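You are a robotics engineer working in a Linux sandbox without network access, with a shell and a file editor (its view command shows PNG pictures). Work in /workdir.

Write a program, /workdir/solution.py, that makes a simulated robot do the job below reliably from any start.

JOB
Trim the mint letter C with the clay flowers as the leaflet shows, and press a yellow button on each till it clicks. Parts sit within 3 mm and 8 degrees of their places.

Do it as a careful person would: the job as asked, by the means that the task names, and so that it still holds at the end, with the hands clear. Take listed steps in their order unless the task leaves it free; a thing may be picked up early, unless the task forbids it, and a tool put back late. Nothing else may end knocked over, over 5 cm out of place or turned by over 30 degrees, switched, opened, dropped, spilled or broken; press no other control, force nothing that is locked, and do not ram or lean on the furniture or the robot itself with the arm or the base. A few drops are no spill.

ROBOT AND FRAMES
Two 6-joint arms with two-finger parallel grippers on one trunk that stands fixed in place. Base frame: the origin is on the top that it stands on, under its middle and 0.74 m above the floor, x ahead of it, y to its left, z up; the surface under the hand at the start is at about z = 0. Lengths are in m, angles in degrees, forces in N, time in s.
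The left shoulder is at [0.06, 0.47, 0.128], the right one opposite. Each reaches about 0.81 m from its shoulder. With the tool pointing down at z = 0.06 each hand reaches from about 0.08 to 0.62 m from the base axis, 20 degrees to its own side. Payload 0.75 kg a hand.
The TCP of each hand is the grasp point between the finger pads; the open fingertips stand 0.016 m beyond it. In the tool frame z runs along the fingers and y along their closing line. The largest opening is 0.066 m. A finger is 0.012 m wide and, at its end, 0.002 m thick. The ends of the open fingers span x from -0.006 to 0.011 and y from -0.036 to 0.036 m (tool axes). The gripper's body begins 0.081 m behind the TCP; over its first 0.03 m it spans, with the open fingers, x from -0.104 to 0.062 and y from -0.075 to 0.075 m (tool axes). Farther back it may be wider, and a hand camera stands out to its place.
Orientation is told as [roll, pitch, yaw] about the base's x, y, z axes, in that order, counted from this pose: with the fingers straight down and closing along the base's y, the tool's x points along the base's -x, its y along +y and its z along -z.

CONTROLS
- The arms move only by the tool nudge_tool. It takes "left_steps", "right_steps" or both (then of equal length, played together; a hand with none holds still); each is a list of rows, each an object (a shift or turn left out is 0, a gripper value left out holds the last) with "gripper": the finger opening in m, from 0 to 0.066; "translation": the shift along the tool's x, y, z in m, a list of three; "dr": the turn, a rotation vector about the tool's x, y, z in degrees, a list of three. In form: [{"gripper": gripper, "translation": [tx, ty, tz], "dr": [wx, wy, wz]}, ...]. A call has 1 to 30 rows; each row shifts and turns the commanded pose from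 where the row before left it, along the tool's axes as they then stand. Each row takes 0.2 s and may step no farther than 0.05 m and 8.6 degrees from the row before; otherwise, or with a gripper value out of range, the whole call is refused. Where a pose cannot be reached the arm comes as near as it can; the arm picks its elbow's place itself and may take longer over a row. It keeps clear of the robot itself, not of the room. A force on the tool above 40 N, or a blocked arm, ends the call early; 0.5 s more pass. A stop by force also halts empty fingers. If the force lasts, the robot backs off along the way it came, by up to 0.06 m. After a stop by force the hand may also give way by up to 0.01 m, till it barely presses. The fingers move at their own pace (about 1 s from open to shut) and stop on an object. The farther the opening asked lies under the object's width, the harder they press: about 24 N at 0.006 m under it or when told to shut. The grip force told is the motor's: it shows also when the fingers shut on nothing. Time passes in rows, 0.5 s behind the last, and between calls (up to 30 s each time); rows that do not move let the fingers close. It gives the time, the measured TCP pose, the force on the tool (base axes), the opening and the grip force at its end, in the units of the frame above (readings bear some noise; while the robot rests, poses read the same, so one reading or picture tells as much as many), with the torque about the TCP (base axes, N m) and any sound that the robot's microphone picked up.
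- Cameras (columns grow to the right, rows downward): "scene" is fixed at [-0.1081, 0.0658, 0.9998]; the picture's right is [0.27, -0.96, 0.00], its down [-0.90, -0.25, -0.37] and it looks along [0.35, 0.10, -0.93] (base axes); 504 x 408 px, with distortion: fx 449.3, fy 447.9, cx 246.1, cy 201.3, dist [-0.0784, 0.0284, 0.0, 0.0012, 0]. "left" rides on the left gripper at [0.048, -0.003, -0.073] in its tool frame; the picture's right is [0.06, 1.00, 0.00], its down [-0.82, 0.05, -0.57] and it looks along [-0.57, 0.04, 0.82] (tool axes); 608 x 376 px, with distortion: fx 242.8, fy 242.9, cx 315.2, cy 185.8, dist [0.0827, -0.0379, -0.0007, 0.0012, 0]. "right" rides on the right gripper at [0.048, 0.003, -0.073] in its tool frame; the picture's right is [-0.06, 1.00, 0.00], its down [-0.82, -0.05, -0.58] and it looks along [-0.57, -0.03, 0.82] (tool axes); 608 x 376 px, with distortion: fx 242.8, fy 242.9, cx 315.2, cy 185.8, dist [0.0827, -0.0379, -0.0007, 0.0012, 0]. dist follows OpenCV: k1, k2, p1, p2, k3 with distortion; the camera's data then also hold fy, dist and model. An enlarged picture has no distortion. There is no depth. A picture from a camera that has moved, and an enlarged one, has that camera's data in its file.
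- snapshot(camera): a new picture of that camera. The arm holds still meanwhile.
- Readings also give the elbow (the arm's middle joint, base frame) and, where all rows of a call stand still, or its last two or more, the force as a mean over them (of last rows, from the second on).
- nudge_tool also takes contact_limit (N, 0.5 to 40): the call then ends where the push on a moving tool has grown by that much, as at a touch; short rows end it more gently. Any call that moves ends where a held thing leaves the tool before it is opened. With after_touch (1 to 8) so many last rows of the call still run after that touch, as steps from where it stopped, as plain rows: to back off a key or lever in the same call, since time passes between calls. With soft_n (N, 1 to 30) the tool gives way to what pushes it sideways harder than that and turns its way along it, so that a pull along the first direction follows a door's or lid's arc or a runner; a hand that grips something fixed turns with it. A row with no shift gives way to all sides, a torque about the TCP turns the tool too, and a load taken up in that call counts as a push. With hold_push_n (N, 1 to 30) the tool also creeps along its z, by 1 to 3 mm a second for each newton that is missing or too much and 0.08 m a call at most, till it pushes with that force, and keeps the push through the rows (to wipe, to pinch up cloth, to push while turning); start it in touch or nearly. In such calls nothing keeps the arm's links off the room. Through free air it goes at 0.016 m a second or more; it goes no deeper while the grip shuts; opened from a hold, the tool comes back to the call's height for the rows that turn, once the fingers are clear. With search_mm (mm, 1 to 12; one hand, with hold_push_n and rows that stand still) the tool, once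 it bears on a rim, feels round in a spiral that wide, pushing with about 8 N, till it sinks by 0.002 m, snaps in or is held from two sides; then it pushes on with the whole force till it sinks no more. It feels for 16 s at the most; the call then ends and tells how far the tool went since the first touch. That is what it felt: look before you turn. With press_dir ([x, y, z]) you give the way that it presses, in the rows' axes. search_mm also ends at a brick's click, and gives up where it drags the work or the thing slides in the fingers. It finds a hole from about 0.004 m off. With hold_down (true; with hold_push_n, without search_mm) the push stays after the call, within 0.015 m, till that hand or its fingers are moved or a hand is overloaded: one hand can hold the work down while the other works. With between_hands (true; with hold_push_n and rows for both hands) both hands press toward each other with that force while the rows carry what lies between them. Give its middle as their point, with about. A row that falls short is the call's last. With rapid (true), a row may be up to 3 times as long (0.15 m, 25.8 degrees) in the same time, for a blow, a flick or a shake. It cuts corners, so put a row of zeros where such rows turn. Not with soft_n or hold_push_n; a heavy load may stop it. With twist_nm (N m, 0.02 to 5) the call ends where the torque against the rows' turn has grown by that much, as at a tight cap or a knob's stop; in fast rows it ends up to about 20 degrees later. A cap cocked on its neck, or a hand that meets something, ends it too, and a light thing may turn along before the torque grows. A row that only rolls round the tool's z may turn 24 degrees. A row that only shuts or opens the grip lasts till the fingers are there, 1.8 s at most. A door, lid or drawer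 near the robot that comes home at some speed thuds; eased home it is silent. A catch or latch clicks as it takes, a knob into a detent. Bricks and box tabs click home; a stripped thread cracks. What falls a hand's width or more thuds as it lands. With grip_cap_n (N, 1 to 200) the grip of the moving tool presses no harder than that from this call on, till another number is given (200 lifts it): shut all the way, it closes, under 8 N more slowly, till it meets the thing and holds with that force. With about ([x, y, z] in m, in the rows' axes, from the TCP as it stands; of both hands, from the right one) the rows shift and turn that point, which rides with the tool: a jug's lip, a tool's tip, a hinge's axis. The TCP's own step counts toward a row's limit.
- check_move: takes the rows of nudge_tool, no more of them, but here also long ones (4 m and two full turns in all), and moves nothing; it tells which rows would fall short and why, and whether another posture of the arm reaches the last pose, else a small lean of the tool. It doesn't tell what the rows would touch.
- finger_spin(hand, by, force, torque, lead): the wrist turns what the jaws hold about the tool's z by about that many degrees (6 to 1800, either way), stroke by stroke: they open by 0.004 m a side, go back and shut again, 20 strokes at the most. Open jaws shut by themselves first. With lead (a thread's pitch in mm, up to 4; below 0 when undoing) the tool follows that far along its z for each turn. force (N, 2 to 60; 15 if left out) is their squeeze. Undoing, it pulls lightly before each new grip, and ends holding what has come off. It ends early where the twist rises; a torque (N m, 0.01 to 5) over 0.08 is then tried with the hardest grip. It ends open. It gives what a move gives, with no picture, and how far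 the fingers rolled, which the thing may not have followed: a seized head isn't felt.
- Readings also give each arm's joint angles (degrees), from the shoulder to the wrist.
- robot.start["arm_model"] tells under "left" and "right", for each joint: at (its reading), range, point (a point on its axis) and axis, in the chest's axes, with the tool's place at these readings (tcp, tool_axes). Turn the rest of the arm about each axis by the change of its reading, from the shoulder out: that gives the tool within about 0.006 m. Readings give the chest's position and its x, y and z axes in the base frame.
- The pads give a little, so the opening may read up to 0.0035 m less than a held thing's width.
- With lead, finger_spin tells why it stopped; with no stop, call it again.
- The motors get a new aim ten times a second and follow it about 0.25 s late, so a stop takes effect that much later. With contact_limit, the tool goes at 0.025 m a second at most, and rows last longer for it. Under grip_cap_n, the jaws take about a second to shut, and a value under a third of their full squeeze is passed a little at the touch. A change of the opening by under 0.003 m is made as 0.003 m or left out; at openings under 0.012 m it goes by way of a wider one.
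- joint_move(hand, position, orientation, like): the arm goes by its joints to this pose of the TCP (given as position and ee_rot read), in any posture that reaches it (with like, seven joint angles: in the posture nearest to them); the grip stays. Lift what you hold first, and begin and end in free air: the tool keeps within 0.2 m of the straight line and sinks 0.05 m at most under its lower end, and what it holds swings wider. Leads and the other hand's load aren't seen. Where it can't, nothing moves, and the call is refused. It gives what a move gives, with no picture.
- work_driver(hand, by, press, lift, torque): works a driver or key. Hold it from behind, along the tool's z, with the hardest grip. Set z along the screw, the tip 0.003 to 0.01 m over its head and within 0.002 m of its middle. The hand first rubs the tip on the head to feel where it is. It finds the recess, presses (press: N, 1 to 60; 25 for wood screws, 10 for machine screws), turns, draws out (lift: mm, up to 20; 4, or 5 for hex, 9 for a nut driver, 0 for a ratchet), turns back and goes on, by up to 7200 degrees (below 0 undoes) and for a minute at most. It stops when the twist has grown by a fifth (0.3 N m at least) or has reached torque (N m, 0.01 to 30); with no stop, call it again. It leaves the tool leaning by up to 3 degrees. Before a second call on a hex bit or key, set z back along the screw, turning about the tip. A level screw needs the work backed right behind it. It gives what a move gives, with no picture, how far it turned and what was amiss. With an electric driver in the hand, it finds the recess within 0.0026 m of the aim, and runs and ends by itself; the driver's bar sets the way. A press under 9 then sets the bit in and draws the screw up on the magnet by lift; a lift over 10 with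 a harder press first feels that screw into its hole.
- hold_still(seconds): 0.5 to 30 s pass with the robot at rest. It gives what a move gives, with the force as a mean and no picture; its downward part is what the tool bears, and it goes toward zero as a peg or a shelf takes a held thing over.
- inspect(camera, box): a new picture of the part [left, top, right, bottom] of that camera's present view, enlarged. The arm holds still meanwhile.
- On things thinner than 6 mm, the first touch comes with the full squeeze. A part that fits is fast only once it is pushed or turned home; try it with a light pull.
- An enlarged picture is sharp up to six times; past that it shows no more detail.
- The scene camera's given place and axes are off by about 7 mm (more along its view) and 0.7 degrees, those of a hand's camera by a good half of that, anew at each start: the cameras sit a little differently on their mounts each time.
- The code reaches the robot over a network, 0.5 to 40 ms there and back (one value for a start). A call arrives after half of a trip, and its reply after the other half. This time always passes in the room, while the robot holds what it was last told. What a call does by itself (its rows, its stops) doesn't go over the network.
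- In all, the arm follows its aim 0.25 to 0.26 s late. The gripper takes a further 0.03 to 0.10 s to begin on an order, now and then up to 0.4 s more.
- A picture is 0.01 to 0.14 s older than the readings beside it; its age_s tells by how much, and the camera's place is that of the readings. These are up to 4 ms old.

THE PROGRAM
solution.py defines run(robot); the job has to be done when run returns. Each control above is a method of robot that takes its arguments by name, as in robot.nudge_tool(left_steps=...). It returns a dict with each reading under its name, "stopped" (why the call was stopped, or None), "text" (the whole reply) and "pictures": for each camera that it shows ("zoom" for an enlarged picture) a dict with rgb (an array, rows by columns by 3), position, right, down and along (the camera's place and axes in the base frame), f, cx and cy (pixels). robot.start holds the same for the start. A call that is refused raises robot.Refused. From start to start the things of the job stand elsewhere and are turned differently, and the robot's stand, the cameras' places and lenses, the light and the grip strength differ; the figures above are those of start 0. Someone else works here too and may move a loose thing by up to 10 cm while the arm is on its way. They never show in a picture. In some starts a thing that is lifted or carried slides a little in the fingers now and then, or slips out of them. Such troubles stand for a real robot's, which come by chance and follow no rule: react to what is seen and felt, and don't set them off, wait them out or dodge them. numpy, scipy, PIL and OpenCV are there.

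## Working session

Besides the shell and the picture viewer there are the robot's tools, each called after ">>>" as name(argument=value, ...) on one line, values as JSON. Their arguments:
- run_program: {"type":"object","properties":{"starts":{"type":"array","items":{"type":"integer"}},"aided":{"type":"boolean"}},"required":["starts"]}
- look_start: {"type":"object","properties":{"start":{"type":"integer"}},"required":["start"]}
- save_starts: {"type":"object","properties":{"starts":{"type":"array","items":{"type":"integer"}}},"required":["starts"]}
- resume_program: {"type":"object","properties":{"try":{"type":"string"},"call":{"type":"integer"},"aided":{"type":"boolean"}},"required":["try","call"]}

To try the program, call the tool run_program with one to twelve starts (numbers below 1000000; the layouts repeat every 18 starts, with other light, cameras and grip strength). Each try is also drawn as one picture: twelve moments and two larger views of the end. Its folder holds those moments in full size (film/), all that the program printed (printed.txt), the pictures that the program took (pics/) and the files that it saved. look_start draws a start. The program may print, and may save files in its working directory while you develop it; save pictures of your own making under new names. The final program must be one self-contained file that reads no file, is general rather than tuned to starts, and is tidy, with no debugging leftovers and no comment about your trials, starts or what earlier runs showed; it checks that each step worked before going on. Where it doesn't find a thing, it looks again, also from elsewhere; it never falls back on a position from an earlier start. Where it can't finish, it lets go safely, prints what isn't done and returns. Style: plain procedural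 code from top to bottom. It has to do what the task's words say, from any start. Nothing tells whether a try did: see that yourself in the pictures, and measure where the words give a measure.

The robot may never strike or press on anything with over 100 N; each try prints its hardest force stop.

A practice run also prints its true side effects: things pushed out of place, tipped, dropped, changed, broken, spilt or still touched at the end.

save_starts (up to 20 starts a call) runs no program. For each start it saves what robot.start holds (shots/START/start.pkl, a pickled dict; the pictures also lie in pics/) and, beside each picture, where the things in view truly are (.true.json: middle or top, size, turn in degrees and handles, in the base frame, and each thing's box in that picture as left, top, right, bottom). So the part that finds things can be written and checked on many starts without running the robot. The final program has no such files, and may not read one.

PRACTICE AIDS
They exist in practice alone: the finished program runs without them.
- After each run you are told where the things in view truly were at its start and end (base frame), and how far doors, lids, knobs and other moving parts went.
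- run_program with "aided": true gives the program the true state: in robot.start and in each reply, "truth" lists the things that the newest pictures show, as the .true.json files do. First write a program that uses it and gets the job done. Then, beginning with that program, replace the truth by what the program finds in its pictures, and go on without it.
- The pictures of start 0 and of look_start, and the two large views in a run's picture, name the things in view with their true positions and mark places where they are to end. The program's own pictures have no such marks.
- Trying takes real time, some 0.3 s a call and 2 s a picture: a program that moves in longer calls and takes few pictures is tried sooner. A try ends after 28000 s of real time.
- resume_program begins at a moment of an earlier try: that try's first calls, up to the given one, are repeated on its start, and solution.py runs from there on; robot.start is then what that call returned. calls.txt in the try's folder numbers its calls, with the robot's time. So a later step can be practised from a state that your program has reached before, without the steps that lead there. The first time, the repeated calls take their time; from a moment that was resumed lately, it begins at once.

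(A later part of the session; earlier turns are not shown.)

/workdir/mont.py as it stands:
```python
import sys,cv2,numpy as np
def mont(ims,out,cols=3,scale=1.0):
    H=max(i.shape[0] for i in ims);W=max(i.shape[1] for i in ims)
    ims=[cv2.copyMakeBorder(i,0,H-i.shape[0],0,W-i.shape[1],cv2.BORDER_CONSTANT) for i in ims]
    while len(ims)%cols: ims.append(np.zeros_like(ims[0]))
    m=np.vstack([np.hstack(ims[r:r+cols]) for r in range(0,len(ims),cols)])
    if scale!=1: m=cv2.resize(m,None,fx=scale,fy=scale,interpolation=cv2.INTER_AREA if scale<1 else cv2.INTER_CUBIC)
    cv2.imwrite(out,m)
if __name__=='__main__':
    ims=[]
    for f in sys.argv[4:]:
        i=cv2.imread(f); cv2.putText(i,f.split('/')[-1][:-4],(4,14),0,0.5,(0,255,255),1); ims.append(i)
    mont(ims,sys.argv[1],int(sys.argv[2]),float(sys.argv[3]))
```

View /workdir/v/a.png

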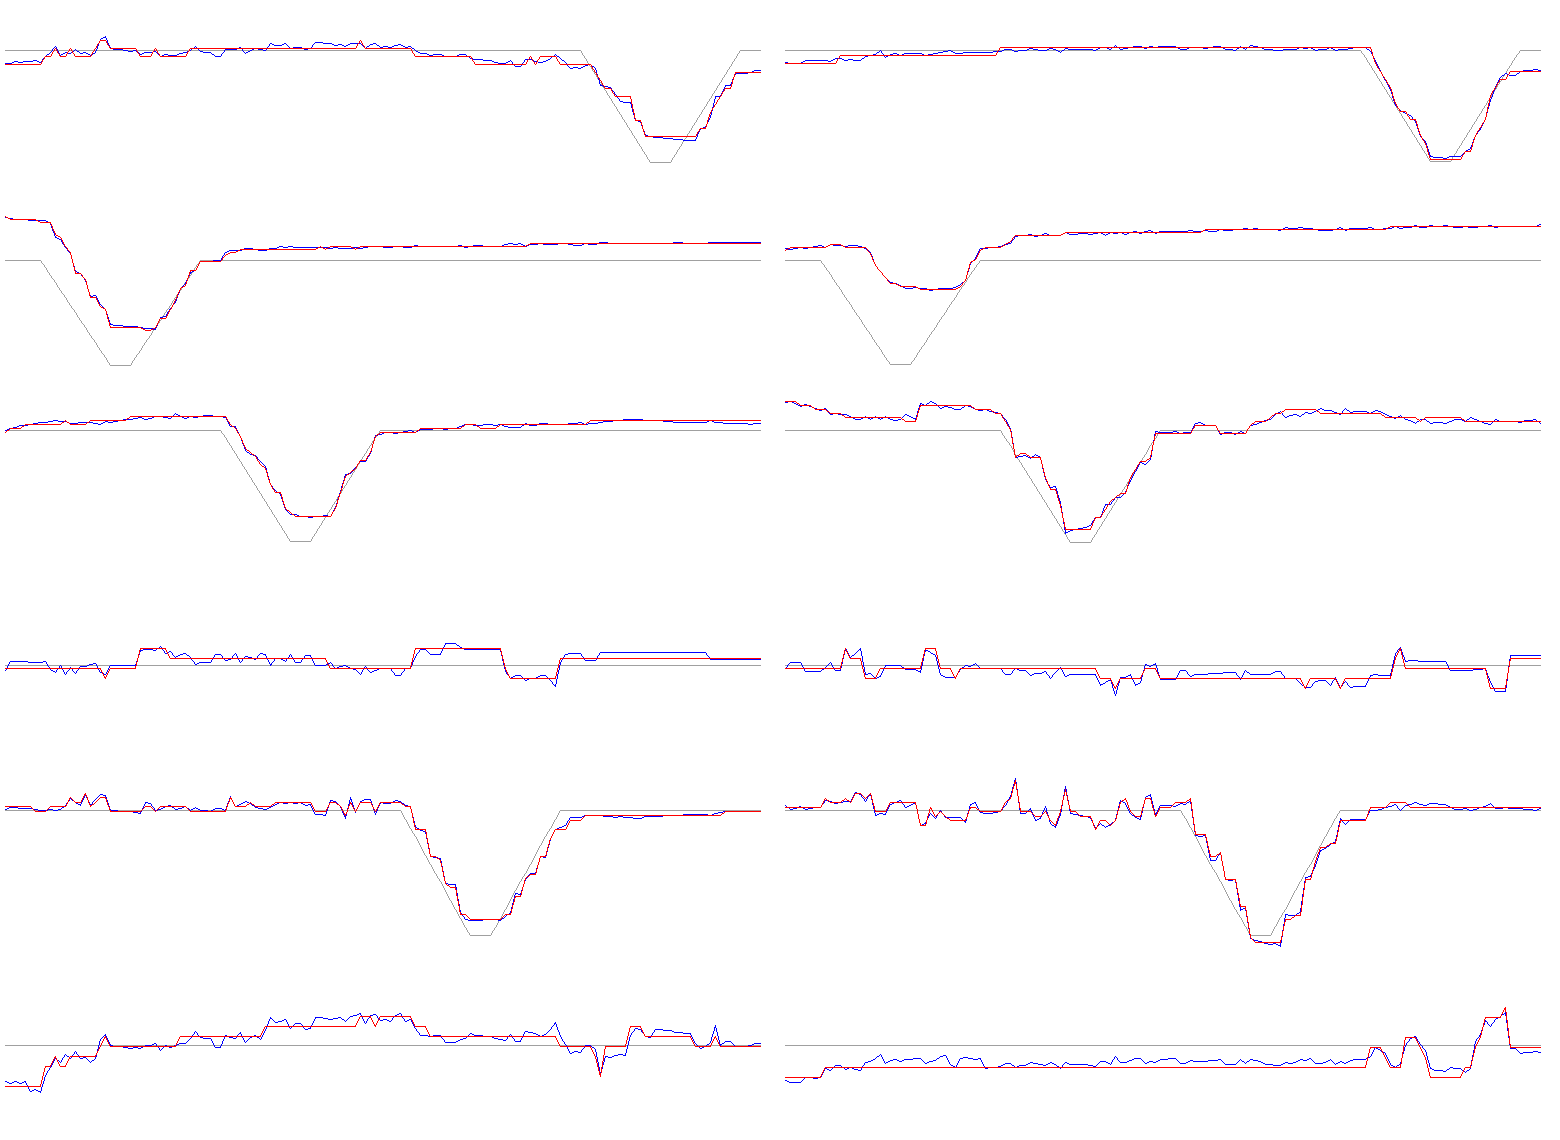

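```bash
cd /workdir; mkdir -p src; cat > src/geo.py <<'E'
import cv2
import numpy as np
from scipy.ndimage import gaussian_filter1d
from scipy.spatial.transform import Rotation

HANDS = ("left", "right")
UP = np.array([0.0, 0.0, 1.0])
POINTING_DOWN = np.diag([-1.0, 1.0, -1.0])
inv = np.linalg.inv
norm = np.linalg.norm


def turn(vector):
    return cv2.Rodrigues(np.asarray(vector, float))[0]


def turn_of(matrix):
    return Rotation.from_matrix(matrix).as_rotvec()


def frame(rotation=None, origin=(0, 0, 0)):
    pose = np.eye(4)
    pose[:3, :3] = np.eye(3) if rotation is None else rotation
    pose[:3, 3] = origin
    return pose


def apply(pose, points):
    return np.asarray(points) @ pose[:3, :3].T + pose[:3, 3]


def squared_up(axes):
    u, _, v = np.linalg.svd(np.array(axes, float).T)
    return u @ v


def wrap(angle, period=2 * np.pi):
    return (angle + period / 2) % period - period / 2


def hand_pose(position, yaw):
    return frame(turn(UP * yaw) @ POINTING_DOWN, position)

E
cat > src/arm.py <<'E'
JOINTS = [0, 1, 3, 4, 5, 6]


def new_arm(robot, hand):
    start = robot.start
    model = start["arm_model"][hand]
    chest = frame(squared_up(start["chest axes"]), start["chest position"])
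    axes = np.array(model["axis"])[JOINTS] @ chest[:3, :3].T
    arm = {"robot": robot, "hand": hand,
           "zero": np.radians(model["at"])[JOINTS],
           "range": np.radians(model["range"])[JOINTS],
           "axes": axes / norm(axes, axis=1)[:, None],
           "points": apply(chest, np.array(model["point"])[JOINTS]),
           "tool": chest @ frame(squared_up(model["tool_axes"]), model["tcp"]),
           "lag": np.zeros((2, 6)), "way": np.zeros(6, int)}
    take_readings(arm, start)
    arm["aim"] = arm["pose"]
    return arm


def forward(arm, joints):
    """The tool's pose at these joint angles, and its Jacobian."""
    pose, axes, points = np.eye(4), [], []
    for axis, point, angle in zip(arm["axes"], arm["points"], joints - arm["zero"]):
        axes.append(pose[:3, :3] @ axis)
        points.append(apply(pose, point))
        rotation = turn(axis * angle)
        pose = pose @ frame(rotation, point - rotation @ point)
    pose = pose @ arm["tool"]
    return pose, np.hstack([np.cross(axes, pose[:3, 3] - points), axes]).T


def pose_error(goal, pose):
    return np.r_[goal[:3, 3] - pose[:3, 3], cv2.Rodrigues(goal[:3, :3] @ pose[:3, :3].T)[0][:, 0]]


def inverse(arm, goal, joints):
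    for _ in range(30):
        pose, jacobian = forward(arm, joints)
        error = pose_error(goal, pose)
        if norm(error) < 1e-5:
            break
        step = np.linalg.solve(jacobian.T @ jacobian + 1e-6 * np.eye(6), jacobian.T @ error)
        joints = joints + step / max(1, np.abs(step).max() / 0.3)
    return joints


def take_readings(arm, reply):
    hand = arm["hand"]
    rotation = Rotation.from_euler("xyz", reply[hand + "_ee_rot"], degrees=True).as_matrix()
    arm["pose"] = frame(rotation @ POINTING_DOWN, reply[hand + "_position"])
    arm["joints"] = inverse(arm, arm["pose"], np.radians(reply[hand + "_joint angles"])[JOINTS])
    arm["opening"] = reply[hand + "_gripper_width"]
    arm["force"] = np.array(reply[hand + "_force"])


def usual_lag(arm, joints):
    """How far each joint's aim has to lead it, for falling and for rising angles."""
    reach = norm((forward(arm, joints)[0][:3, 3] - arm["points"][1])[:2])
    return np.radians([[-0.1, -0.6 - 3.5 * reach, -0.6, -0.1, -0.2, -0.15],
                       [0.13, 0.15 - 0.9 * reach, -0.05, 0.07, 0.2, 0.2]])


def send(arm, aims, grip=None, **options):
    rows = []
    for aim in aims:
        step = inv(arm["aim"]) @ aim
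        parts = int(max(norm(step[:3, 3]) / 0.048, norm(turn_of(step[:3, :3])) / 0.148)) + 1
        part = turn(turn_of(step[:3, :3]) / parts)
        for k in range(parts):
            shift = np.linalg.matrix_power(part.T, k) @ step[:3, 3] / parts
            rows.append({"translation": shift.tolist(), "dr": np.degrees(turn_of(part)).tolist()})
        arm["aim"] = aim
    if grip is not None:
        rows[0]["gripper"] = float(grip)
    for k in range(0, len(rows), 30):
        reply = arm["robot"].nudge_tool(**{arm["hand"] + "_steps": rows[k:k + 30]}, **options)
        take_readings(arm, reply)
        if reply["stopped"]:
            break
    return reply


def follow(arm, path, grip=None):
    """Takes the joints through these angles, each led by its lag in the way that it turns."""
    aims, last, way = [], arm["joints"], arm["way"].copy()
    lead = inverse(arm, arm["aim"], last) - last
    moved = np.zeros(6, bool)
    for joints in path:
        turning = np.abs(joints - last) > np.radians(0.02)
        way = np.where(turning, joints > last, way)
        lead = np.where(turning, (usual_lag(arm, joints) + arm["lag"])[way, range(6)], lead)
        last = np.where(turning, joints, last)
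        moved |= turning
        aims.append(forward(arm, joints + lead)[0])
    reply = send(arm, aims, grip)
    short = np.where(moved, path[-1] - arm["joints"], 0)
    arm["lag"][way, range(6)] += GAIN * short
    arm["lag"][1 - way, range(6)] += 0.2 * short
    arm["way"] = way
    return reply


GAIN = 0.7


def line(arm, goal, step=0.03):
    """Joint angles along the straight line to a pose; it starts and ends slowly."""
    error = pose_error(goal, arm["pose"])
    size = max(norm(error[:3]) / step, norm(error[3:]) / 0.12)
    count = int(np.ceil(size + 2 * min(1, size ** 0.5)))
    ramp = np.minimum(np.minimum(np.arange(count) + 1, 0.5 * (count - np.arange(count)) ** 1.5), 2.5)
    path, joints = [], arm["joints"]
    for share in np.cumsum(ramp) / ramp.sum():
        pose = frame(turn(error[3:] * share) @ arm["pose"][:3, :3], arm["pose"][:3, 3] + error[:3] * share)
        joints = inverse(arm, pose, joints)
        path.append(joints)
    return path


def shift_sideways(arm, shift):
    jacobian = forward(arm, arm["joints"])[1]
    joints = arm["joints"].copy()
    joints[[0, 4]] += np.linalg.solve(jacobian[:2, [0, 4]], shift[:2])
    return follow(arm, [joints])

E
cat > src/log.py <<'E'

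import pickle as _pickle, time as _time
class Rec:
    def __init__(s,robot):
        s._r=robot; s.start=robot.start; s.Refused=robot.Refused; s.log=[('start',{},robot.start)]; s.n=0; s.last=robot.start
    def __getattr__(s,name):
        f=getattr(s._r,name)
        def call(**kw):
            r=f(**kw); s.n+=1
            s.log.append((name,kw,r))
            if 'left_position' in r: s.last=r
            if r.get('truth') is not None: s.truth=r['truth']
            return r
        return call
    def save(s):
        out=[(n,kw,{k:(v if k!='pictures' else {c:{a:b for a,b in p.items() if a!='rgb'} for c,p in v.items()}) for k,v in r.items()}) for n,kw,r in s.log]
        _pickle.dump(out,open('log.pkl','wb'))
E
cat src/geo.py src/arm.py src/log.py > solution.py; cat >> solution.py <<'E'
np.set_printoptions(suppress=True,linewidth=200,precision=2)
def run(robot):
    robot=Rec(robot)
    A={h:new_arm(robot,h) for h in HANDS}
    def go(a,p,yaw=0,n=1,tag=''):
        G=hand_pose(p,np.radians(yaw)); s=''
        for i in range(n):
            r=follow(a,line(a,G)); e=-pose_error(G,a['pose']); s+=' %s %s'%((e[:3]*1e3).round(1),r['stopped'] or '')
        print(tag,a['hand'],np.round(p,3),yaw,s,np.degrees(e[3:]))
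    rng=np.random.default_rng(0)
    for h,p in [('left',[0.25,0.3]),('left',[0.3,0.05]),('left',[0.45,0.25]),('left',[0.2,0.3]),('right',[0.33,-0.01]),('right',[0.2,-0.1]),('right',[0.4,-0.2]),('right',[0.15,-0.25])]:
        a=A[h]; p=np.array(p)
        go(a,[*p,0.15],n=2,tag='far')
        for z in (0.125,0.115,0.11,0.105):
            p=p+rng.normal(0,0.001,2); go(a,[*p,z],tag='   down')
        s=''
        for i in range(5):
            shift_sideways(a,p-a['pose'][:2,3]); s+=' %s'%((a['pose'][:3,3]-[*p,z])*1e3).round(1)
        print('   side',s)
        go(a,[*p,0.1],tag='   down'); go(a,[*p,0.09],tag='   down');go(a,[*p,0.11],tag='   up',n=2)
        print('   lag',np.degrees(a['lag']).ravel())
    a=A['right']
    for name,p in [('lp',[0.172,-0.305]),('sp',[0.216,-0.066]),('b',[0.345,-0.176]),('lw',[0.47,-0.359])]:
        go(a,[*p,0.09])
        for yaw,z,dx in [(0,0.04,0),(0,0.04,-0.025),(0,0.04,0.035),(70,0.03,0)]:
            go(a,[p[0]+dx,p[1],z+0.015],yaw); go(a,[p[0]+dx,p[1],z],yaw)
            pic=robot.snapshot(camera='right')['pictures']['right']
            c=(np.array([*p,0.005])-pic['position']); c=np.array([c@pic['right'],c@pic['down'],c@pic['along']]); u,v=c[:2]/c[2]*pic['f']+[pic['cx'],pic['cy']]
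            w=(0.03 if name=='b' else 0.04)/c[2]*pic['f']
            robot.inspect(camera='right',box=[int(max(0,u-w)),int(max(0,v-w)),int(u+w),int(v+w)]); print(name,robot.n)
        go(a,[*p,0.1])
    go(a,[0.33,-0.06,0.12],-90); go(a,[0.375,0.025,0.11],-90);
    for yaw,p in [(90,[0.36,0.025,0.09]),(-90,[0.36,0.025,0.09])]:
        go(a,[0.36,0.0,0.11],0); go(a,[p[0],p[1],0.11],yaw); go(a,p,yaw)
        for g in (0.066,0.049,0.034,0.016,0.0):
            send(a,[a['aim']],grip=g); robot.snapshot(camera='right'); robot.inspect(camera='right',box=[200,110,440,220]); print('fingers',g,a['opening'],robot.n)
        send(a,[a['aim']],grip=0.066)
    robot.save()
E
```

```text
(no output)
```

>>> run_program(starts=[6], aided=true)

```text
start 6: the program ran to its end; ended at 214 s after 232 calls; force stops 0; side effects: none; picture: runs/006_start6/film.png
truly, at the start (base frame, m): pegged cee letter middle [0.364, -0.01, 0.024], turned -90.0 degrees; large clay flower middle [0.47, -0.359, 0.005], turned 106.0 degrees; small clay flower middle [0.216, -0.066, 0.005], turned -173.0 degrees; large clay flower middle [0.351, 0.129, 0.005], turned 170.0 degrees; small clay flower middle [0.284, -0.223, 0.005], turned 21.0 degrees; large clay flower middle [0.172, -0.305, 0.005], turned 1.0 degrees; small clay flower middle [0.456, 0.137, 0.005], turned -172.0 degrees; flower button middle [0.394, 0.238, 0.007], turned 177.0 degrees; flower button middle [0.163, 0.164, 0.007], turned 62.0 degrees; flower button middle [0.507, 0.027, 0.007], turned 149.0 degrees; flower button middle [0.197, 0.064, 0.007], turned 85.0 degrees; flower button middle [0.415, -0.205, 0.007], turned 125.0 degrees; flower button middle [0.345, -0.176, 0.007], turned 11.0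 degrees; leaflet middle [0.641, -0.066, 0.133], turned -88.0 degrees
truly, at the end (base frame, m): pegged cee letter middle [0.364, -0.01, 0.024], turned -90.0 degrees; large clay flower middle [0.47, -0.359, 0.005], turned 106.0 degrees; small clay flower middle [0.216, -0.066, 0.005], turned -173.0 degrees; large clay flower middle [0.351, 0.129, 0.005], turned 170.0 degrees; small clay flower middle [0.284, -0.223, 0.005], turned 21.0 degrees; large clay flower middle [0.165, -0.36, 0.005], turned -3.0 degrees; small clay flower middle [0.456, 0.137, 0.005], turned -172.0 degrees; flower button middle [0.394, 0.238, 0.007], turned 177.0 degrees; flower button middle [0.163, 0.164, 0.007], turned 62.0 degrees; flower button middle [0.507, 0.027, 0.007], turned 149.0 degrees; flower button middle [0.197, 0.064, 0.007], turned 85.0 degrees; flower button middle [0.415, -0.205, 0.007], turned 125.0 degrees; flower button middle [0.345, -0.176, 0.007], turned 11.0 degrees; leaflet middle [0.641, -0.066, 0.133], turned -88.0 degrees
-0.4  0.4  0.8]  [ 0.2  0.2 -0. ]
sp 147
 right [ 0.25 -0.07  0.06] 0  [-0.2 -0.5 -0.3]  [ 0.1 -0.  -0.2]
 right [ 0.25 -0.07  0.04] 0  [-0.1  0.8 -0. ]  [ 0.   0.2 -0.1]
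sp 151
 right [ 0.22 -0.07  0.04] 70  [ 0.1 -1.1 -1.6]  [-0.13 -0.06 -0.1 ]
 right [ 0.22 -0.07  0.03] 70  [-1.   1.1  2.3]  [ 0.09 -0.03  0.2 ]
sp 155
 right [ 0.22 -0.07  0.1 ] 0  [0.1 0.5 0.1]  [-0.1  0.2  0.2]
 right [ 0.34 -0.18  0.09] 0  [-0.6  1.8  0.1]  [0.5 0.  0.1]
 right [ 0.34 -0.18  0.06] 0  [-0.9 -0.3 -1.1]  [ 0.3  0.2 -0.2]
 right [ 0.34 -0.18  0.04] 0  [-0.1  0.5  1.4]  [-0.   0.1  0.1]
b 161
 right [ 0.32 -0.18  0.06] 0  [ 0.9  0.1 -0. ]  [-0.2 -0.2  0.1]
 right [ 0.32 -0.18  0.04] 0  [-1.9  0.3 -0.6]  [-0.   0.5  0.1]
b 165
 right [ 0.38 -0.18  0.06] 0  [-0.4 -0.2 -0.3]  [-0.1  0.2 -0.2]
 right [ 0.38 -0.18  0.04] 0  [-0.  -0.6 -0.3]  [-0.   0.1  0.2]
b 169
 right [ 0.34 -0.18  0.04] 70  [ 1.1 -0.2 -0.4]  [ 0.25 -0.2  -0.2 ]
 right [ 0.34 -0.18  0.03] 70  [-0.2 -0.5 -0.1]  [-0.13 -0.06  0.1 ]
b 173
 right [ 0.34 -0.18  0.1 ] 0  [-0.4 -1.7 -0.1]  [ 0.4 -0.  -0.1]
 right [ 0.47 -0.36  0.09] 0  [ 0.5  1.5 -0.4]  [0.5 0.4 0.1]
 right [ 0.47 -0.36  0.06] 0  [-0.9  0.3  0.3]  [-0.   0.4 -0. ]
 right [ 0.47 -0.36  0.04] 0  [-0.6 -0.1 -0.1]  [-0. -0. -0.]
lw 179
 right [ 0.45 -0.36  0.06] 0  [ 0.4 -0.3 -2.5]  [-0.1  0.3  0.1]
 right [ 0.45 -0.36  0.04] 0  [-0.4  0.6 -0. ]  [-0.1 -0.1 -0. ]
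lw 183
 right [ 0.51 -0.36  0.06] 0  [ 0.1  1.9 -1.1]  [ 0.2 -0.  -0.3]
 right [ 0.51 -0.36  0.04] 0  [1.2 0.2 1.2]  [ 0.2 -0.1  0.1]
lw 187
 right [ 0.47 -0.36  0.04] 70  [-0.8 -1.8 -0.7]  [-0.13 -0.06  0.1 ]
 right [ 0.47 -0.36  0.03] 70  [-0.3  0.9  1.5]  [ 0.28 -0.1   0.  ]
lw 191
 right [ 0.47 -0.36  0.1 ] 0  [ 0.4 -0.7 -1.1]  [-0.3 -0.  -0. ]
 right [ 0.33 -0.06  0.12] -90  [ 0.7 -0.8  2.3]  [-0.3 -0.5  0. ]
 right [0.38 0.03 0.11] -90  [-5.4 -9.5 -6.4]  [-0.1 -0.3 -0.1]
 right [0.36 0.   0.11] 0  [-0.8  0.6  1.3]  [ 0.3 -0.2 -0.7]
 right [0.36 0.03 0.11] 90  [ 0.7 -2.1 17.1]  [ 0.9  -1.4  -0.01]
 right [0.36 0.03 0.09] 90  [ -1.2  -0.7 -10.7]  [-1.1   0.7  -0.21]
fingers 0.066 0.0659 200
fingers 0.049 0.0489 203
fingers 0.034 0.034 206
fingers 0.016 0.0159 209
fingers 0.0 0.0 212
 right [0.36 0.   0.11] 0  [ -0.3  -0.7 -11.2]  [-0.8  0.4  0.3]
 right [0.36 0.03 0.11] -90  [-1.6 -4.4 -6.7]  [-0.7  0.2 -0. ]
 right [0.36 0.03 0.09] -90  [-0.2 -0.   6.8]  [ 0.4 -0.2 -0. ]
fingers 0.066 0.0659 219
fingers 0.049 0.0489 222
fingers 0.034 0.034 225
fingers 0.016 0.0159 228
fingers 0.0 0.0 231
```

```bash
cd /workdir; head -84 $(ls -d runs/* | tail -1)/printed.txt; grep -E '^(lp|sp|b|lw|fingers) ' $(ls -d runs/* | tail -1)/printed.txt | tr '\n' ';'
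```

```text
far left [0.25 0.3  0.15] 0  [ 0.9 -1.1  5.9]  [ 0.1 -0.7  4.6]  [-0.8  -0.9  -0.31]
   down left [0.25 0.3  0.12] 0  [0.5 0.1 1.5]  [ 0.1 -0.2  0.3]
   down left [0.25 0.3  0.12] 0  [0.4 0.  0.1]  [ 0.  -0.2  0.2]
   down left [0.25 0.3  0.11] 0  [ 0.1  0.7 -0.3]  [ 0.1 -0.1  0.1]
   down left [0.25 0.3  0.1 ] 0  [ 0.1 -0.6 -0. ]  [ 0.1 -0.1 -0.1]
   side  [ 0.4  0.4 -0.4] [-0.3  0.3 -0.9] [-0.6  0.5 -1.3] [-0.8  0.7 -2.5] [-0.8  0.6 -2.6]
   down left [0.25 0.3  0.1 ] 0  [ 0.2 -0.3 -0. ]  [-0.4 -0.2 -0.2]
   down left [0.25 0.3  0.09] 0  [-0.1 -0.2  0.6]  [ 0.1 -0.  -0.2]
   up left [0.25 0.3  0.11] 0  [-0.8  0.2 -0.6]  [-0.3  0.4  0.4]  [-0.1  0.1  0. ]
   lag [ 0.17  1.15 -0.03 -0.18  0.13 -0.21  0.12  1.18  0.14 -0.06  0.12  0.19]
far left [0.3  0.05 0.15] 0  [-0.8  0.2 -3. ]  [-1.2 -0.5 -2.4]  [ 0.5 -0.1 -0.4]
   down left [0.3  0.05 0.12] 0  [-0.6 -0.1  0.8]  [ 0.2 -0.  -0.2]
   down left [0.3  0.05 0.12] 0  [-0.1 -0.2 -1.1]  [-0.2  0.2  0.2]
   down left [0.3  0.05 0.11] 0  [ 0.5 -0.2  0.1]  [-0.1  0.1  0.4]
   down left [0.29 0.05 0.1 ] 0  [ 0.5 -0.6  0.8]  [-0.  -0.1 -0.2]
   side  [-0.7  0.9  0.4] [-0.5  0.9  0. ] [ 0.2 -0.5 -0.2] [-0.   0.5 -2.4] [-0.   0.4 -3.3]
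   down left [0.29 0.05 0.1 ] 0  [ 0.5 -0.  -0.6]  [-0.  -0.  -0.2]
   down left [0.29 0.05 0.09] 0  [0.4 0.3 0.3]  [-0.1 -0.2 -0.1]
   up left [0.29 0.05 0.11] 0  [-0.7 -0.   0.3]  [-0.4 -0.7  1.6]  [-0.  -0.2 -0.1]
   lag [-0.17  0.91 -0.    0.35  0.08 -0.2  -0.13  0.97  0.33  0.37  0.01 -0.12]
far left [0.45 0.25 0.15] 0  [-1.4 -2.3 -0.5]  [-0.1 -0.4 -0. ]  [-0.5  0.3  0.1]
   down left [0.45 0.25 0.12] 0  [-0.4 -0.1 -0.1]  [-0.3  0.2  0. ]
   down left [0.45 0.25 0.12] 0  [0.3 0.3 0.8]  [ 0.2  0.1 -0.1]
   down left [0.45 0.25 0.11] 0  [ 0.6  0.9 -1.4]  [ 0.1 -0.  -0.1]
   down left [0.45 0.25 0.1 ] 0  [0.3 0.1 1. ]  [-0.  -0.1 -0.1]
   side  [-1.1  0.2 -0.5] [ 0.  -0.9 -1. ] [-0.4  0.1 -1.1] [-0.2  1.1 -1.3] [ 0.3 -0.  -1.6]
   down left [0.45 0.25 0.1 ] 0  [-0.8  0.5 -1.2]  [ 0.  -0.1  0.1]
   down left [0.45 0.25 0.09] 0  [ 0.1 -0.2  0.7]  [ 0.1  0.1 -0.1]
   up left [0.45 0.25 0.11] 0  [0.1 0.6 0.2]  [0.3 0.5 0.8]  [-0.2 -0.2  0.3]
   lag [-0.04  1.    0.05 -0.39  0.14 -0.02  0.05  0.99  0.28 -0.32 -0.03  0.21]
far left [0.2  0.3  0.15] 0  [1.6 0.6 1.2]  [0.5 1.6 0.2]  [ 0.2 -0.3  0.1]
   down left [0.2  0.3  0.12] 0  [ 0.6 -0.3 -0.1]  [ 0.3 -0.2  0. ]
   down left [0.2  0.3  0.12] 0  [-0.6 -0.3  0.3]  [-0.1 -0.2 -0.4]
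   down left [0.2  0.3  0.11] 0  [ 0.4 -1.  -0.3]  [-0.   0.4  0.4]
   down left [0.2 0.3 0.1] 0  [ 0.  -0.2  0.5]  [-0.  -0.   0.3]
   side  [0.  0.1 0.1] [-0.5  0.1 -0.8] [-0.6  0.  -1. ] [-0.6  0.1 -1. ] [-0.6  0.1 -1. ]
   down left [0.2 0.3 0.1] 0  [-0.5  0.9 -0.1]  [-0.1 -0.2 -0. ]
   down left [0.2  0.3  0.09] 0  [ 0.7  0.5 -0. ]  [-0.   0.2 -0. ]
   up left [0.2  0.3  0.11] 0  [-1.2  0.2 -1.6]  [-0.9  0.   0.5]  [ 0.3 -0.1  0. ]
   lag [-0.52  1.15 -0.05  0.28  0.13 -0.63 -0.61  1.06  0.31  0.34 -0.04 -0.65]
far right [ 0.33 -0.01  0.15] 0  [ 0.2 -1.2  8.3]  [-0.2 -0.5  3.8]  [ 0.3 -0.2  0.1]
   down right [ 0.33 -0.01  0.12] 0  [1.2 1.7 1. ]  [0.3 0.  0.1]
   down right [ 0.33 -0.01  0.12] 0  [0.1 0.6 3.7]  [ 0.3 -0.4  0.1]
   down right [ 0.33 -0.01  0.11] 0  [-0.7  0.4 -1. ]  [-0.2  0.2 -0.2]
   down right [ 0.33 -0.01  0.1 ] 0  [-0.2  0.   0.8]  [-0.1  0.  -0.2]
   side  [ 0.   0.  -0.4] [ 0.  -0.1 -0.8] [-0.2 -0.1 -0.9] [-0.1 -0.2 -1.2] [ 0.3  0.4 -2.8]
   down right [ 0.33 -0.01  0.1 ] 0  [-0.6 -1.9 -5.4]  [-0.3  0.4  0.3]
   down right [ 0.33 -0.01  0.09] 0  [-0.5 -0.8  0.6]  [-0.  -0.  -0.2]
   up right [ 0.33 -0.01  0.11] 0  [0.2 0.9 3.6]  [ 0.1 -0.1  1.1]  [0.1 0.  0.1]
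   lag [-0.05  0.49  0.16  0.14  0.22  0.2  -0.01  0.9   0.19 -0.04 -0.08 -0.08]
far right [ 0.2  -0.1   0.15] 0  [0.3 0.7 3.3]  [ 0.4  0.5 -1. ]  [-0.2 -0.3 -0.1]
   down right [ 0.2  -0.1   0.12] 0  [ 0.2 -0.3  1.3]  [-0.1 -0.3  0.2]
   down right [ 0.2  -0.1   0.12] 0  [-0.3  0.1 -0. ]  [ 0.1  0.2 -0.2]
   down right [ 0.2  -0.1   0.11] 0  [-0.6  0.5  0.2]  [-0.1  0.3 -0.2]
   down right [ 0.2 -0.1  0.1] 0  [ 0.9 -0.6 -0.6]  [-0.1 -0.1  0.1]
   side  [ 0.7 -0.1 -1.1] [-0.4 -0.  -2.4] [-0.7 -0.  -2.5] [-0.6 -0.1 -2.6] [ 0.2 -0.6 -2.7]
   down right [ 0.2 -0.1  0.1] 0  [0.4 0.4 0.8]  [ 0.  -0.1  0.1]
   down right [ 0.2  -0.1   0.09] 0  [ 0.3 -0.2  0.4]  [-0.  -0.1 -0. ]
   up right [ 0.2  -0.1   0.11] 0  [-0.2 -0.5 -0.9]  [0.7 0.3 0.2]  [-0.  -0.1 -0. ]
   lag [-0.14  0.73  0.17  0.4  -0.17 -0.1  -0.18  0.82  0.64  0.37  0.   -0.32]
far right [ 0.4  -0.2   0.15] 0  [-1.6  1.4 -0.3]  [-0.2  0.2  0.1]  [0.3 0.2 0.3]
   down right [ 0.4  -0.2   0.12] 0  [ 0.3  0.7 -0.8]  [0.1 0.5 0.3]
   down right [ 0.4  -0.2   0.12] 0  [-0.5 -0.2 -1.8]  [ 0.1  0.1 -0.1]
   down right [ 0.4  -0.2   0.11] 0  [ 0.8 -1.1  0.8]  [-0.1 -0.1 -0.1]
   down right [ 0.4 -0.2  0.1] 0  [ 0.7  1.  -0. ]  [ 0.1  0.1 -0.1]
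   side  [-2.6 -2.  -2.3] [ 1.   0.7 -2.6] [-0.2 -0.1 -2.8] [-0.1 -0.9 -2.9] [ 0.1 -1.1 -3. ]
   down right [ 0.4 -0.2  0.1] 0  [-0.8 -0.5 -1.9]  [-0.  -0.   0.2]
   down right [ 0.4  -0.2   0.09] 0  [-1.3  0.2  0.9]  [ 0.  -0.1  0.4]
   up right [ 0.4  -0.2   0.11] 0  [0.1 1.6 0.1]  [ 0.8 -0.4  0.8]  [ 0.1 -0.1 -0.1]
   lag [ 0.03  0.63  0.11 -0.3   0.01  0.34  0.1   0.75  0.57 -0.32  0.16  0.17]
far right [ 0.15 -0.25  0.15] 0  [ 0.1 -0.7 -0. ]  [ 1.  -1.2 -0.5]  [-0.3 -0.6 -0.1]
   down right [ 0.15 -0.25  0.12] 0  [1.4 0.3 0.4]  [-0.  -0.3 -0. ]
   down right [ 0.15 -0.25  0.12] 0  [ 0.7  0.5 -0.5]  [ 0.   0.1 -0.1]
   down right [ 0.15 -0.25  0.11] 0  [ 1.3 -1.3  0.1]  [-0.2 -0.3  0.2]
   down right [ 0.15 -0.25  0.1 ] 0  [-0.  -0.4  0.1]  [ 0.   0.1 -0.2]
   side  [ 0.2  0.2 -0.9] [-0.  -0.3 -1.3] [-0.5 -0.3 -1.6] [ 0.2  0.  -1.8] [-0.2 -0.3 -1.9]
   down right [ 0.15 -0.25  0.1 ] 0  [-0.4 -0.3  0.7]  [0.2 0.1 0.1]
   down right [ 0.15 -0.25  0.09] 0  [0.4 0.5 1.7]  [-0.2 -0.3  0.1]
   up right [ 0.15 -0.25  0.11] 0  [-0.   0.9  0.4]  [-0.7 -0.4  0.4]  [0.1 0.2 0.1]
   lag [-0.28  0.91  0.13  0.27 -0.1  -0.15 -0.13  0.92  0.7   0.32  0.15 -0.39]
 right [ 0.17 -0.3   0.09] 0  [ 0.4  0.3 -1.1]  [-0. -0. -0.]
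 right [ 0.17 -0.3   0.06] 0  [-0.2 -0.1 -0.6]  [ 0.1 -0.  -0. ]
 right [ 0.17 -0.3   0.04] 0  [-1.2 -0.5 -0.5]  [ 0.1 -0.  -0. ]
lp 125
lp 125;lp 129;lp 133;lp 137;sp 143;sp 147;sp 151;sp 155;b 161;b 165;b 169;b 173;lw 179;lw 183;lw 187;lw 191;fingers 0.066 0.0659 200;fingers 0.049 0.0489 203;fingers 0.034 0.034 206;fingers 0.016 0.0159 209;fingers 0.0 0.0 212;fingers 0.066 0.0659 219;fingers 0.049 0.0489 222;fingers 0.034 0.034 225;fingers 0.016 0.0159 228;fingers 0.0 0.0 231;
```

```bash
cd /workdir; R=runs/006_start6/pics; python3 mont.py v/a.png 4 0.65 $R/124_right.png $R/128_right.png $R/132_right.png $R/136_right.png $R/{143,147,151,155,161,165,169,173,179,183,187,191}_zoom.png; python3 mont.py v/b.png 3 0.85 $R/{199,205,208}_right.png $R/{200,206,209,212,219,228}_zoom.png
```

```text
[ WARN:0@0.016] global loadsave.cpp:275 findDecoder imread_('runs/006_start6/pics/124_right.png'): can't open/read file: check file path/integrity
[ WARN:0@0.016] global loadsave.cpp:275 findDecoder imread_('runs/006_start6/pics/128_right.png'): can't open/read file: check file path/integrity
[ WARN:0@0.016] global loadsave.cpp:275 findDecoder imread_('runs/006_start6/pics/132_right.png'): can't open/read file: check file path/integrity
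[ WARN:0@0.016] global loadsave.cpp:275 findDecoder imread_('runs/006_start6/pics/136_right.png'): can't open/read file: check file path/integrity
[ WARN:0@0.016] global loadsave.cpp:275 findDecoder imread_('runs/006_start6/pics/143_zoom.png'): can't open/read file: check file path/integrity
[ WARN:0@0.016] global loadsave.cpp:275 findDecoder imread_('runs/006_start6/pics/147_zoom.png'): can't open/read file: check file path/integrity
[ WARN:0@0.016] global loadsave.cpp:275 findDecoder imread_('runs/006_start6/pics/151_zoom.png'): can't open/read file: check file path/integrity
[ WARN:0@0.017] global loadsave.cpp:275 findDecoder imread_('runs/006_start6/pics/155_zoom.png'): can't open/read file: check file path/integrity
[ WARN:0@0.017] global loadsave.cpp:275 findDecoder imread_('runs/006_start6/pics/161_zoom.png'): can't open/read file: check file path/integrity
[ WARN:0@0.030] global loadsave.cpp:275 findDecoder imread_('runs/006_start6/pics/169_zoom.png'): can't open/read file: check file path/integrity
[ WARN:0@0.030] global loadsave.cpp:275 findDecoder imread_('runs/006_start6/pics/173_zoom.png'): can't open/read file: check file path/integrity
[ WARN:0@0.030] global loadsave.cpp:275 findDecoder imread_('runs/006_start6/pics/179_zoom.png'): can't open/read file: check file path/integrity
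[ WARN:0@0.030] global loadsave.cpp:275 findDecoder imread_('runs/006_start6/pics/183_zoom.png'): can't open/read file: check file path/integrity
[ WARN:0@0.030] global loadsave.cpp:275 findDecoder imread_('runs/006_start6/pics/187_zoom.png'): can't open/read file: check file path/integrity
[ WARN:0@0.030] global loadsave.cpp:275 findDecoder imread_('runs/006_start6/pics/191_zoom.png'): can't open/read file: check file path/integrity
Traceback (most recent call last):
  File "/workdir/mont.py", line 13, in <module>
    mont(ims,sys.argv[1],int(sys.argv[2]),float(sys.argv[3]))
    ~~~~^^^^^^^^^^^^^^^^^^^^^^^^^^^^^^^^^^^^^^^^^^^^^^^^^^^^^
  File "/workdir/mont.py", line 3, in mont
    H=max(i.shape[0] for i in ims);W=max(i.shape[1] for i in ims)
  File "/workdir/mont.py", line 3, in <genexpr>
    H=max(i.shape[0] for i in ims);W=max(i.shape[1] for i in ims)
          ^^^^^^^
AttributeError: 'NoneType' object has no attribute 'shape'
[ WARN:0@0.012] global loadsave.cpp:275 findDecoder imread_('runs/006_start6/pics/199_right.png'): can't open/read file: check file path/integrity
[ WARN:0@0.012] global loadsave.cpp:275 findDecoder imread_('runs/006_start6/pics/205_right.png'): can't open/read file: check file path/integrity
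[ WARN:0@0.021] global loadsave.cpp:275 findDecoder imread_('runs/006_start6/pics/200_zoom.png'): can't open/read file: check file path/integrity
[ WARN:0@0.022] global loadsave.cpp:275 findDecoder imread_('runs/006_start6/pics/206_zoom.png'): can't open/read file: check file path/integrity
[ WARN:0@0.031] global loadsave.cpp:275 findDecoder imread_('runs/006_start6/pics/212_zoom.png'): can't open/read file: check file path/integrity
[ WARN:0@0.031] global loadsave.cpp:275 findDecoder imread_('runs/006_start6/pics/219_zoom.png'): can't open/read file: check file path/integrity
[ WARN:0@0.031] global loadsave.cpp:275 findDecoder imread_('runs/006_start6/pics/228_zoom.png'): can't open/read file: check file path/integrity
Traceback (most recent call last):
  File "/workdir/mont.py", line 13, in <module>
    mont(ims,sys.argv[1],int(sys.argv[2]),float(sys.argv[3]))
    ~~~~^^^^^^^^^^^^^^^^^^^^^^^^^^^^^^^^^^^^^^^^^^^^^^^^^^^^^
  File "/workdir/mont.py", line 3, in mont
    H=max(i.shape[0] for i in ims);W=max(i.shape[1] for i in ims)
  File "/workdir/mont.py", line 3, in <genexpr>
    H=max(i.shape[0] for i in ims);W=max(i.shape[1] for i in ims)
          ^^^^^^^
AttributeError: 'NoneType' object has no attribute 'shape'
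```

View /workdir/v/a.png

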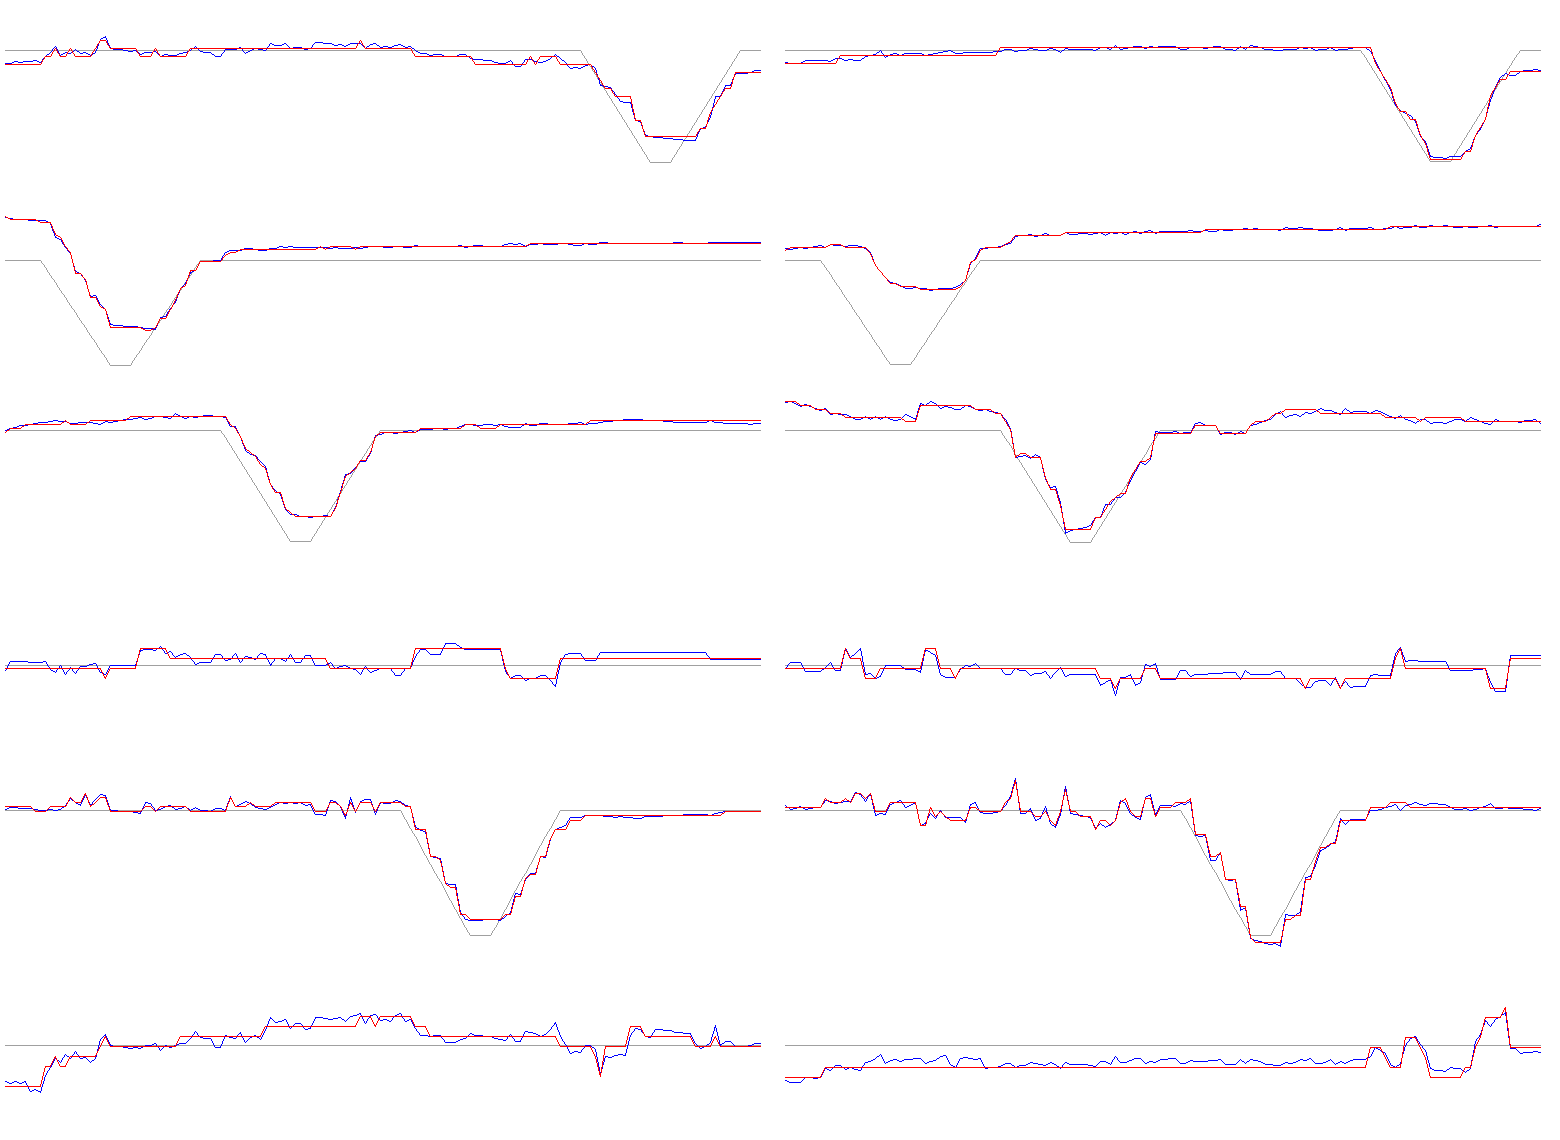

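View /workdir/v/b.png

```text
The path /workdir/v/b.png does not exist. Please provide a valid path.
```

```bash
cd /workdir; R=runs/006_start6/pics; Z=($(ls $R/*zoom.png)); S=($(ls $R/*right.png)); python3 mont.py v/a.png 4 0.65 ${S[@]:1:4} ${Z[@]:4:12} 2>&1 | tail -1; python3 mont.py v/b.png 3 0.85 ${S[17]} ${S[19]} ${S[20]} ${Z[16]} ${Z[18]} ${Z[19]} ${Z[20]} ${Z[21]} ${Z[24]} 2>&1 | tail -1
```

```text
(no output)
```

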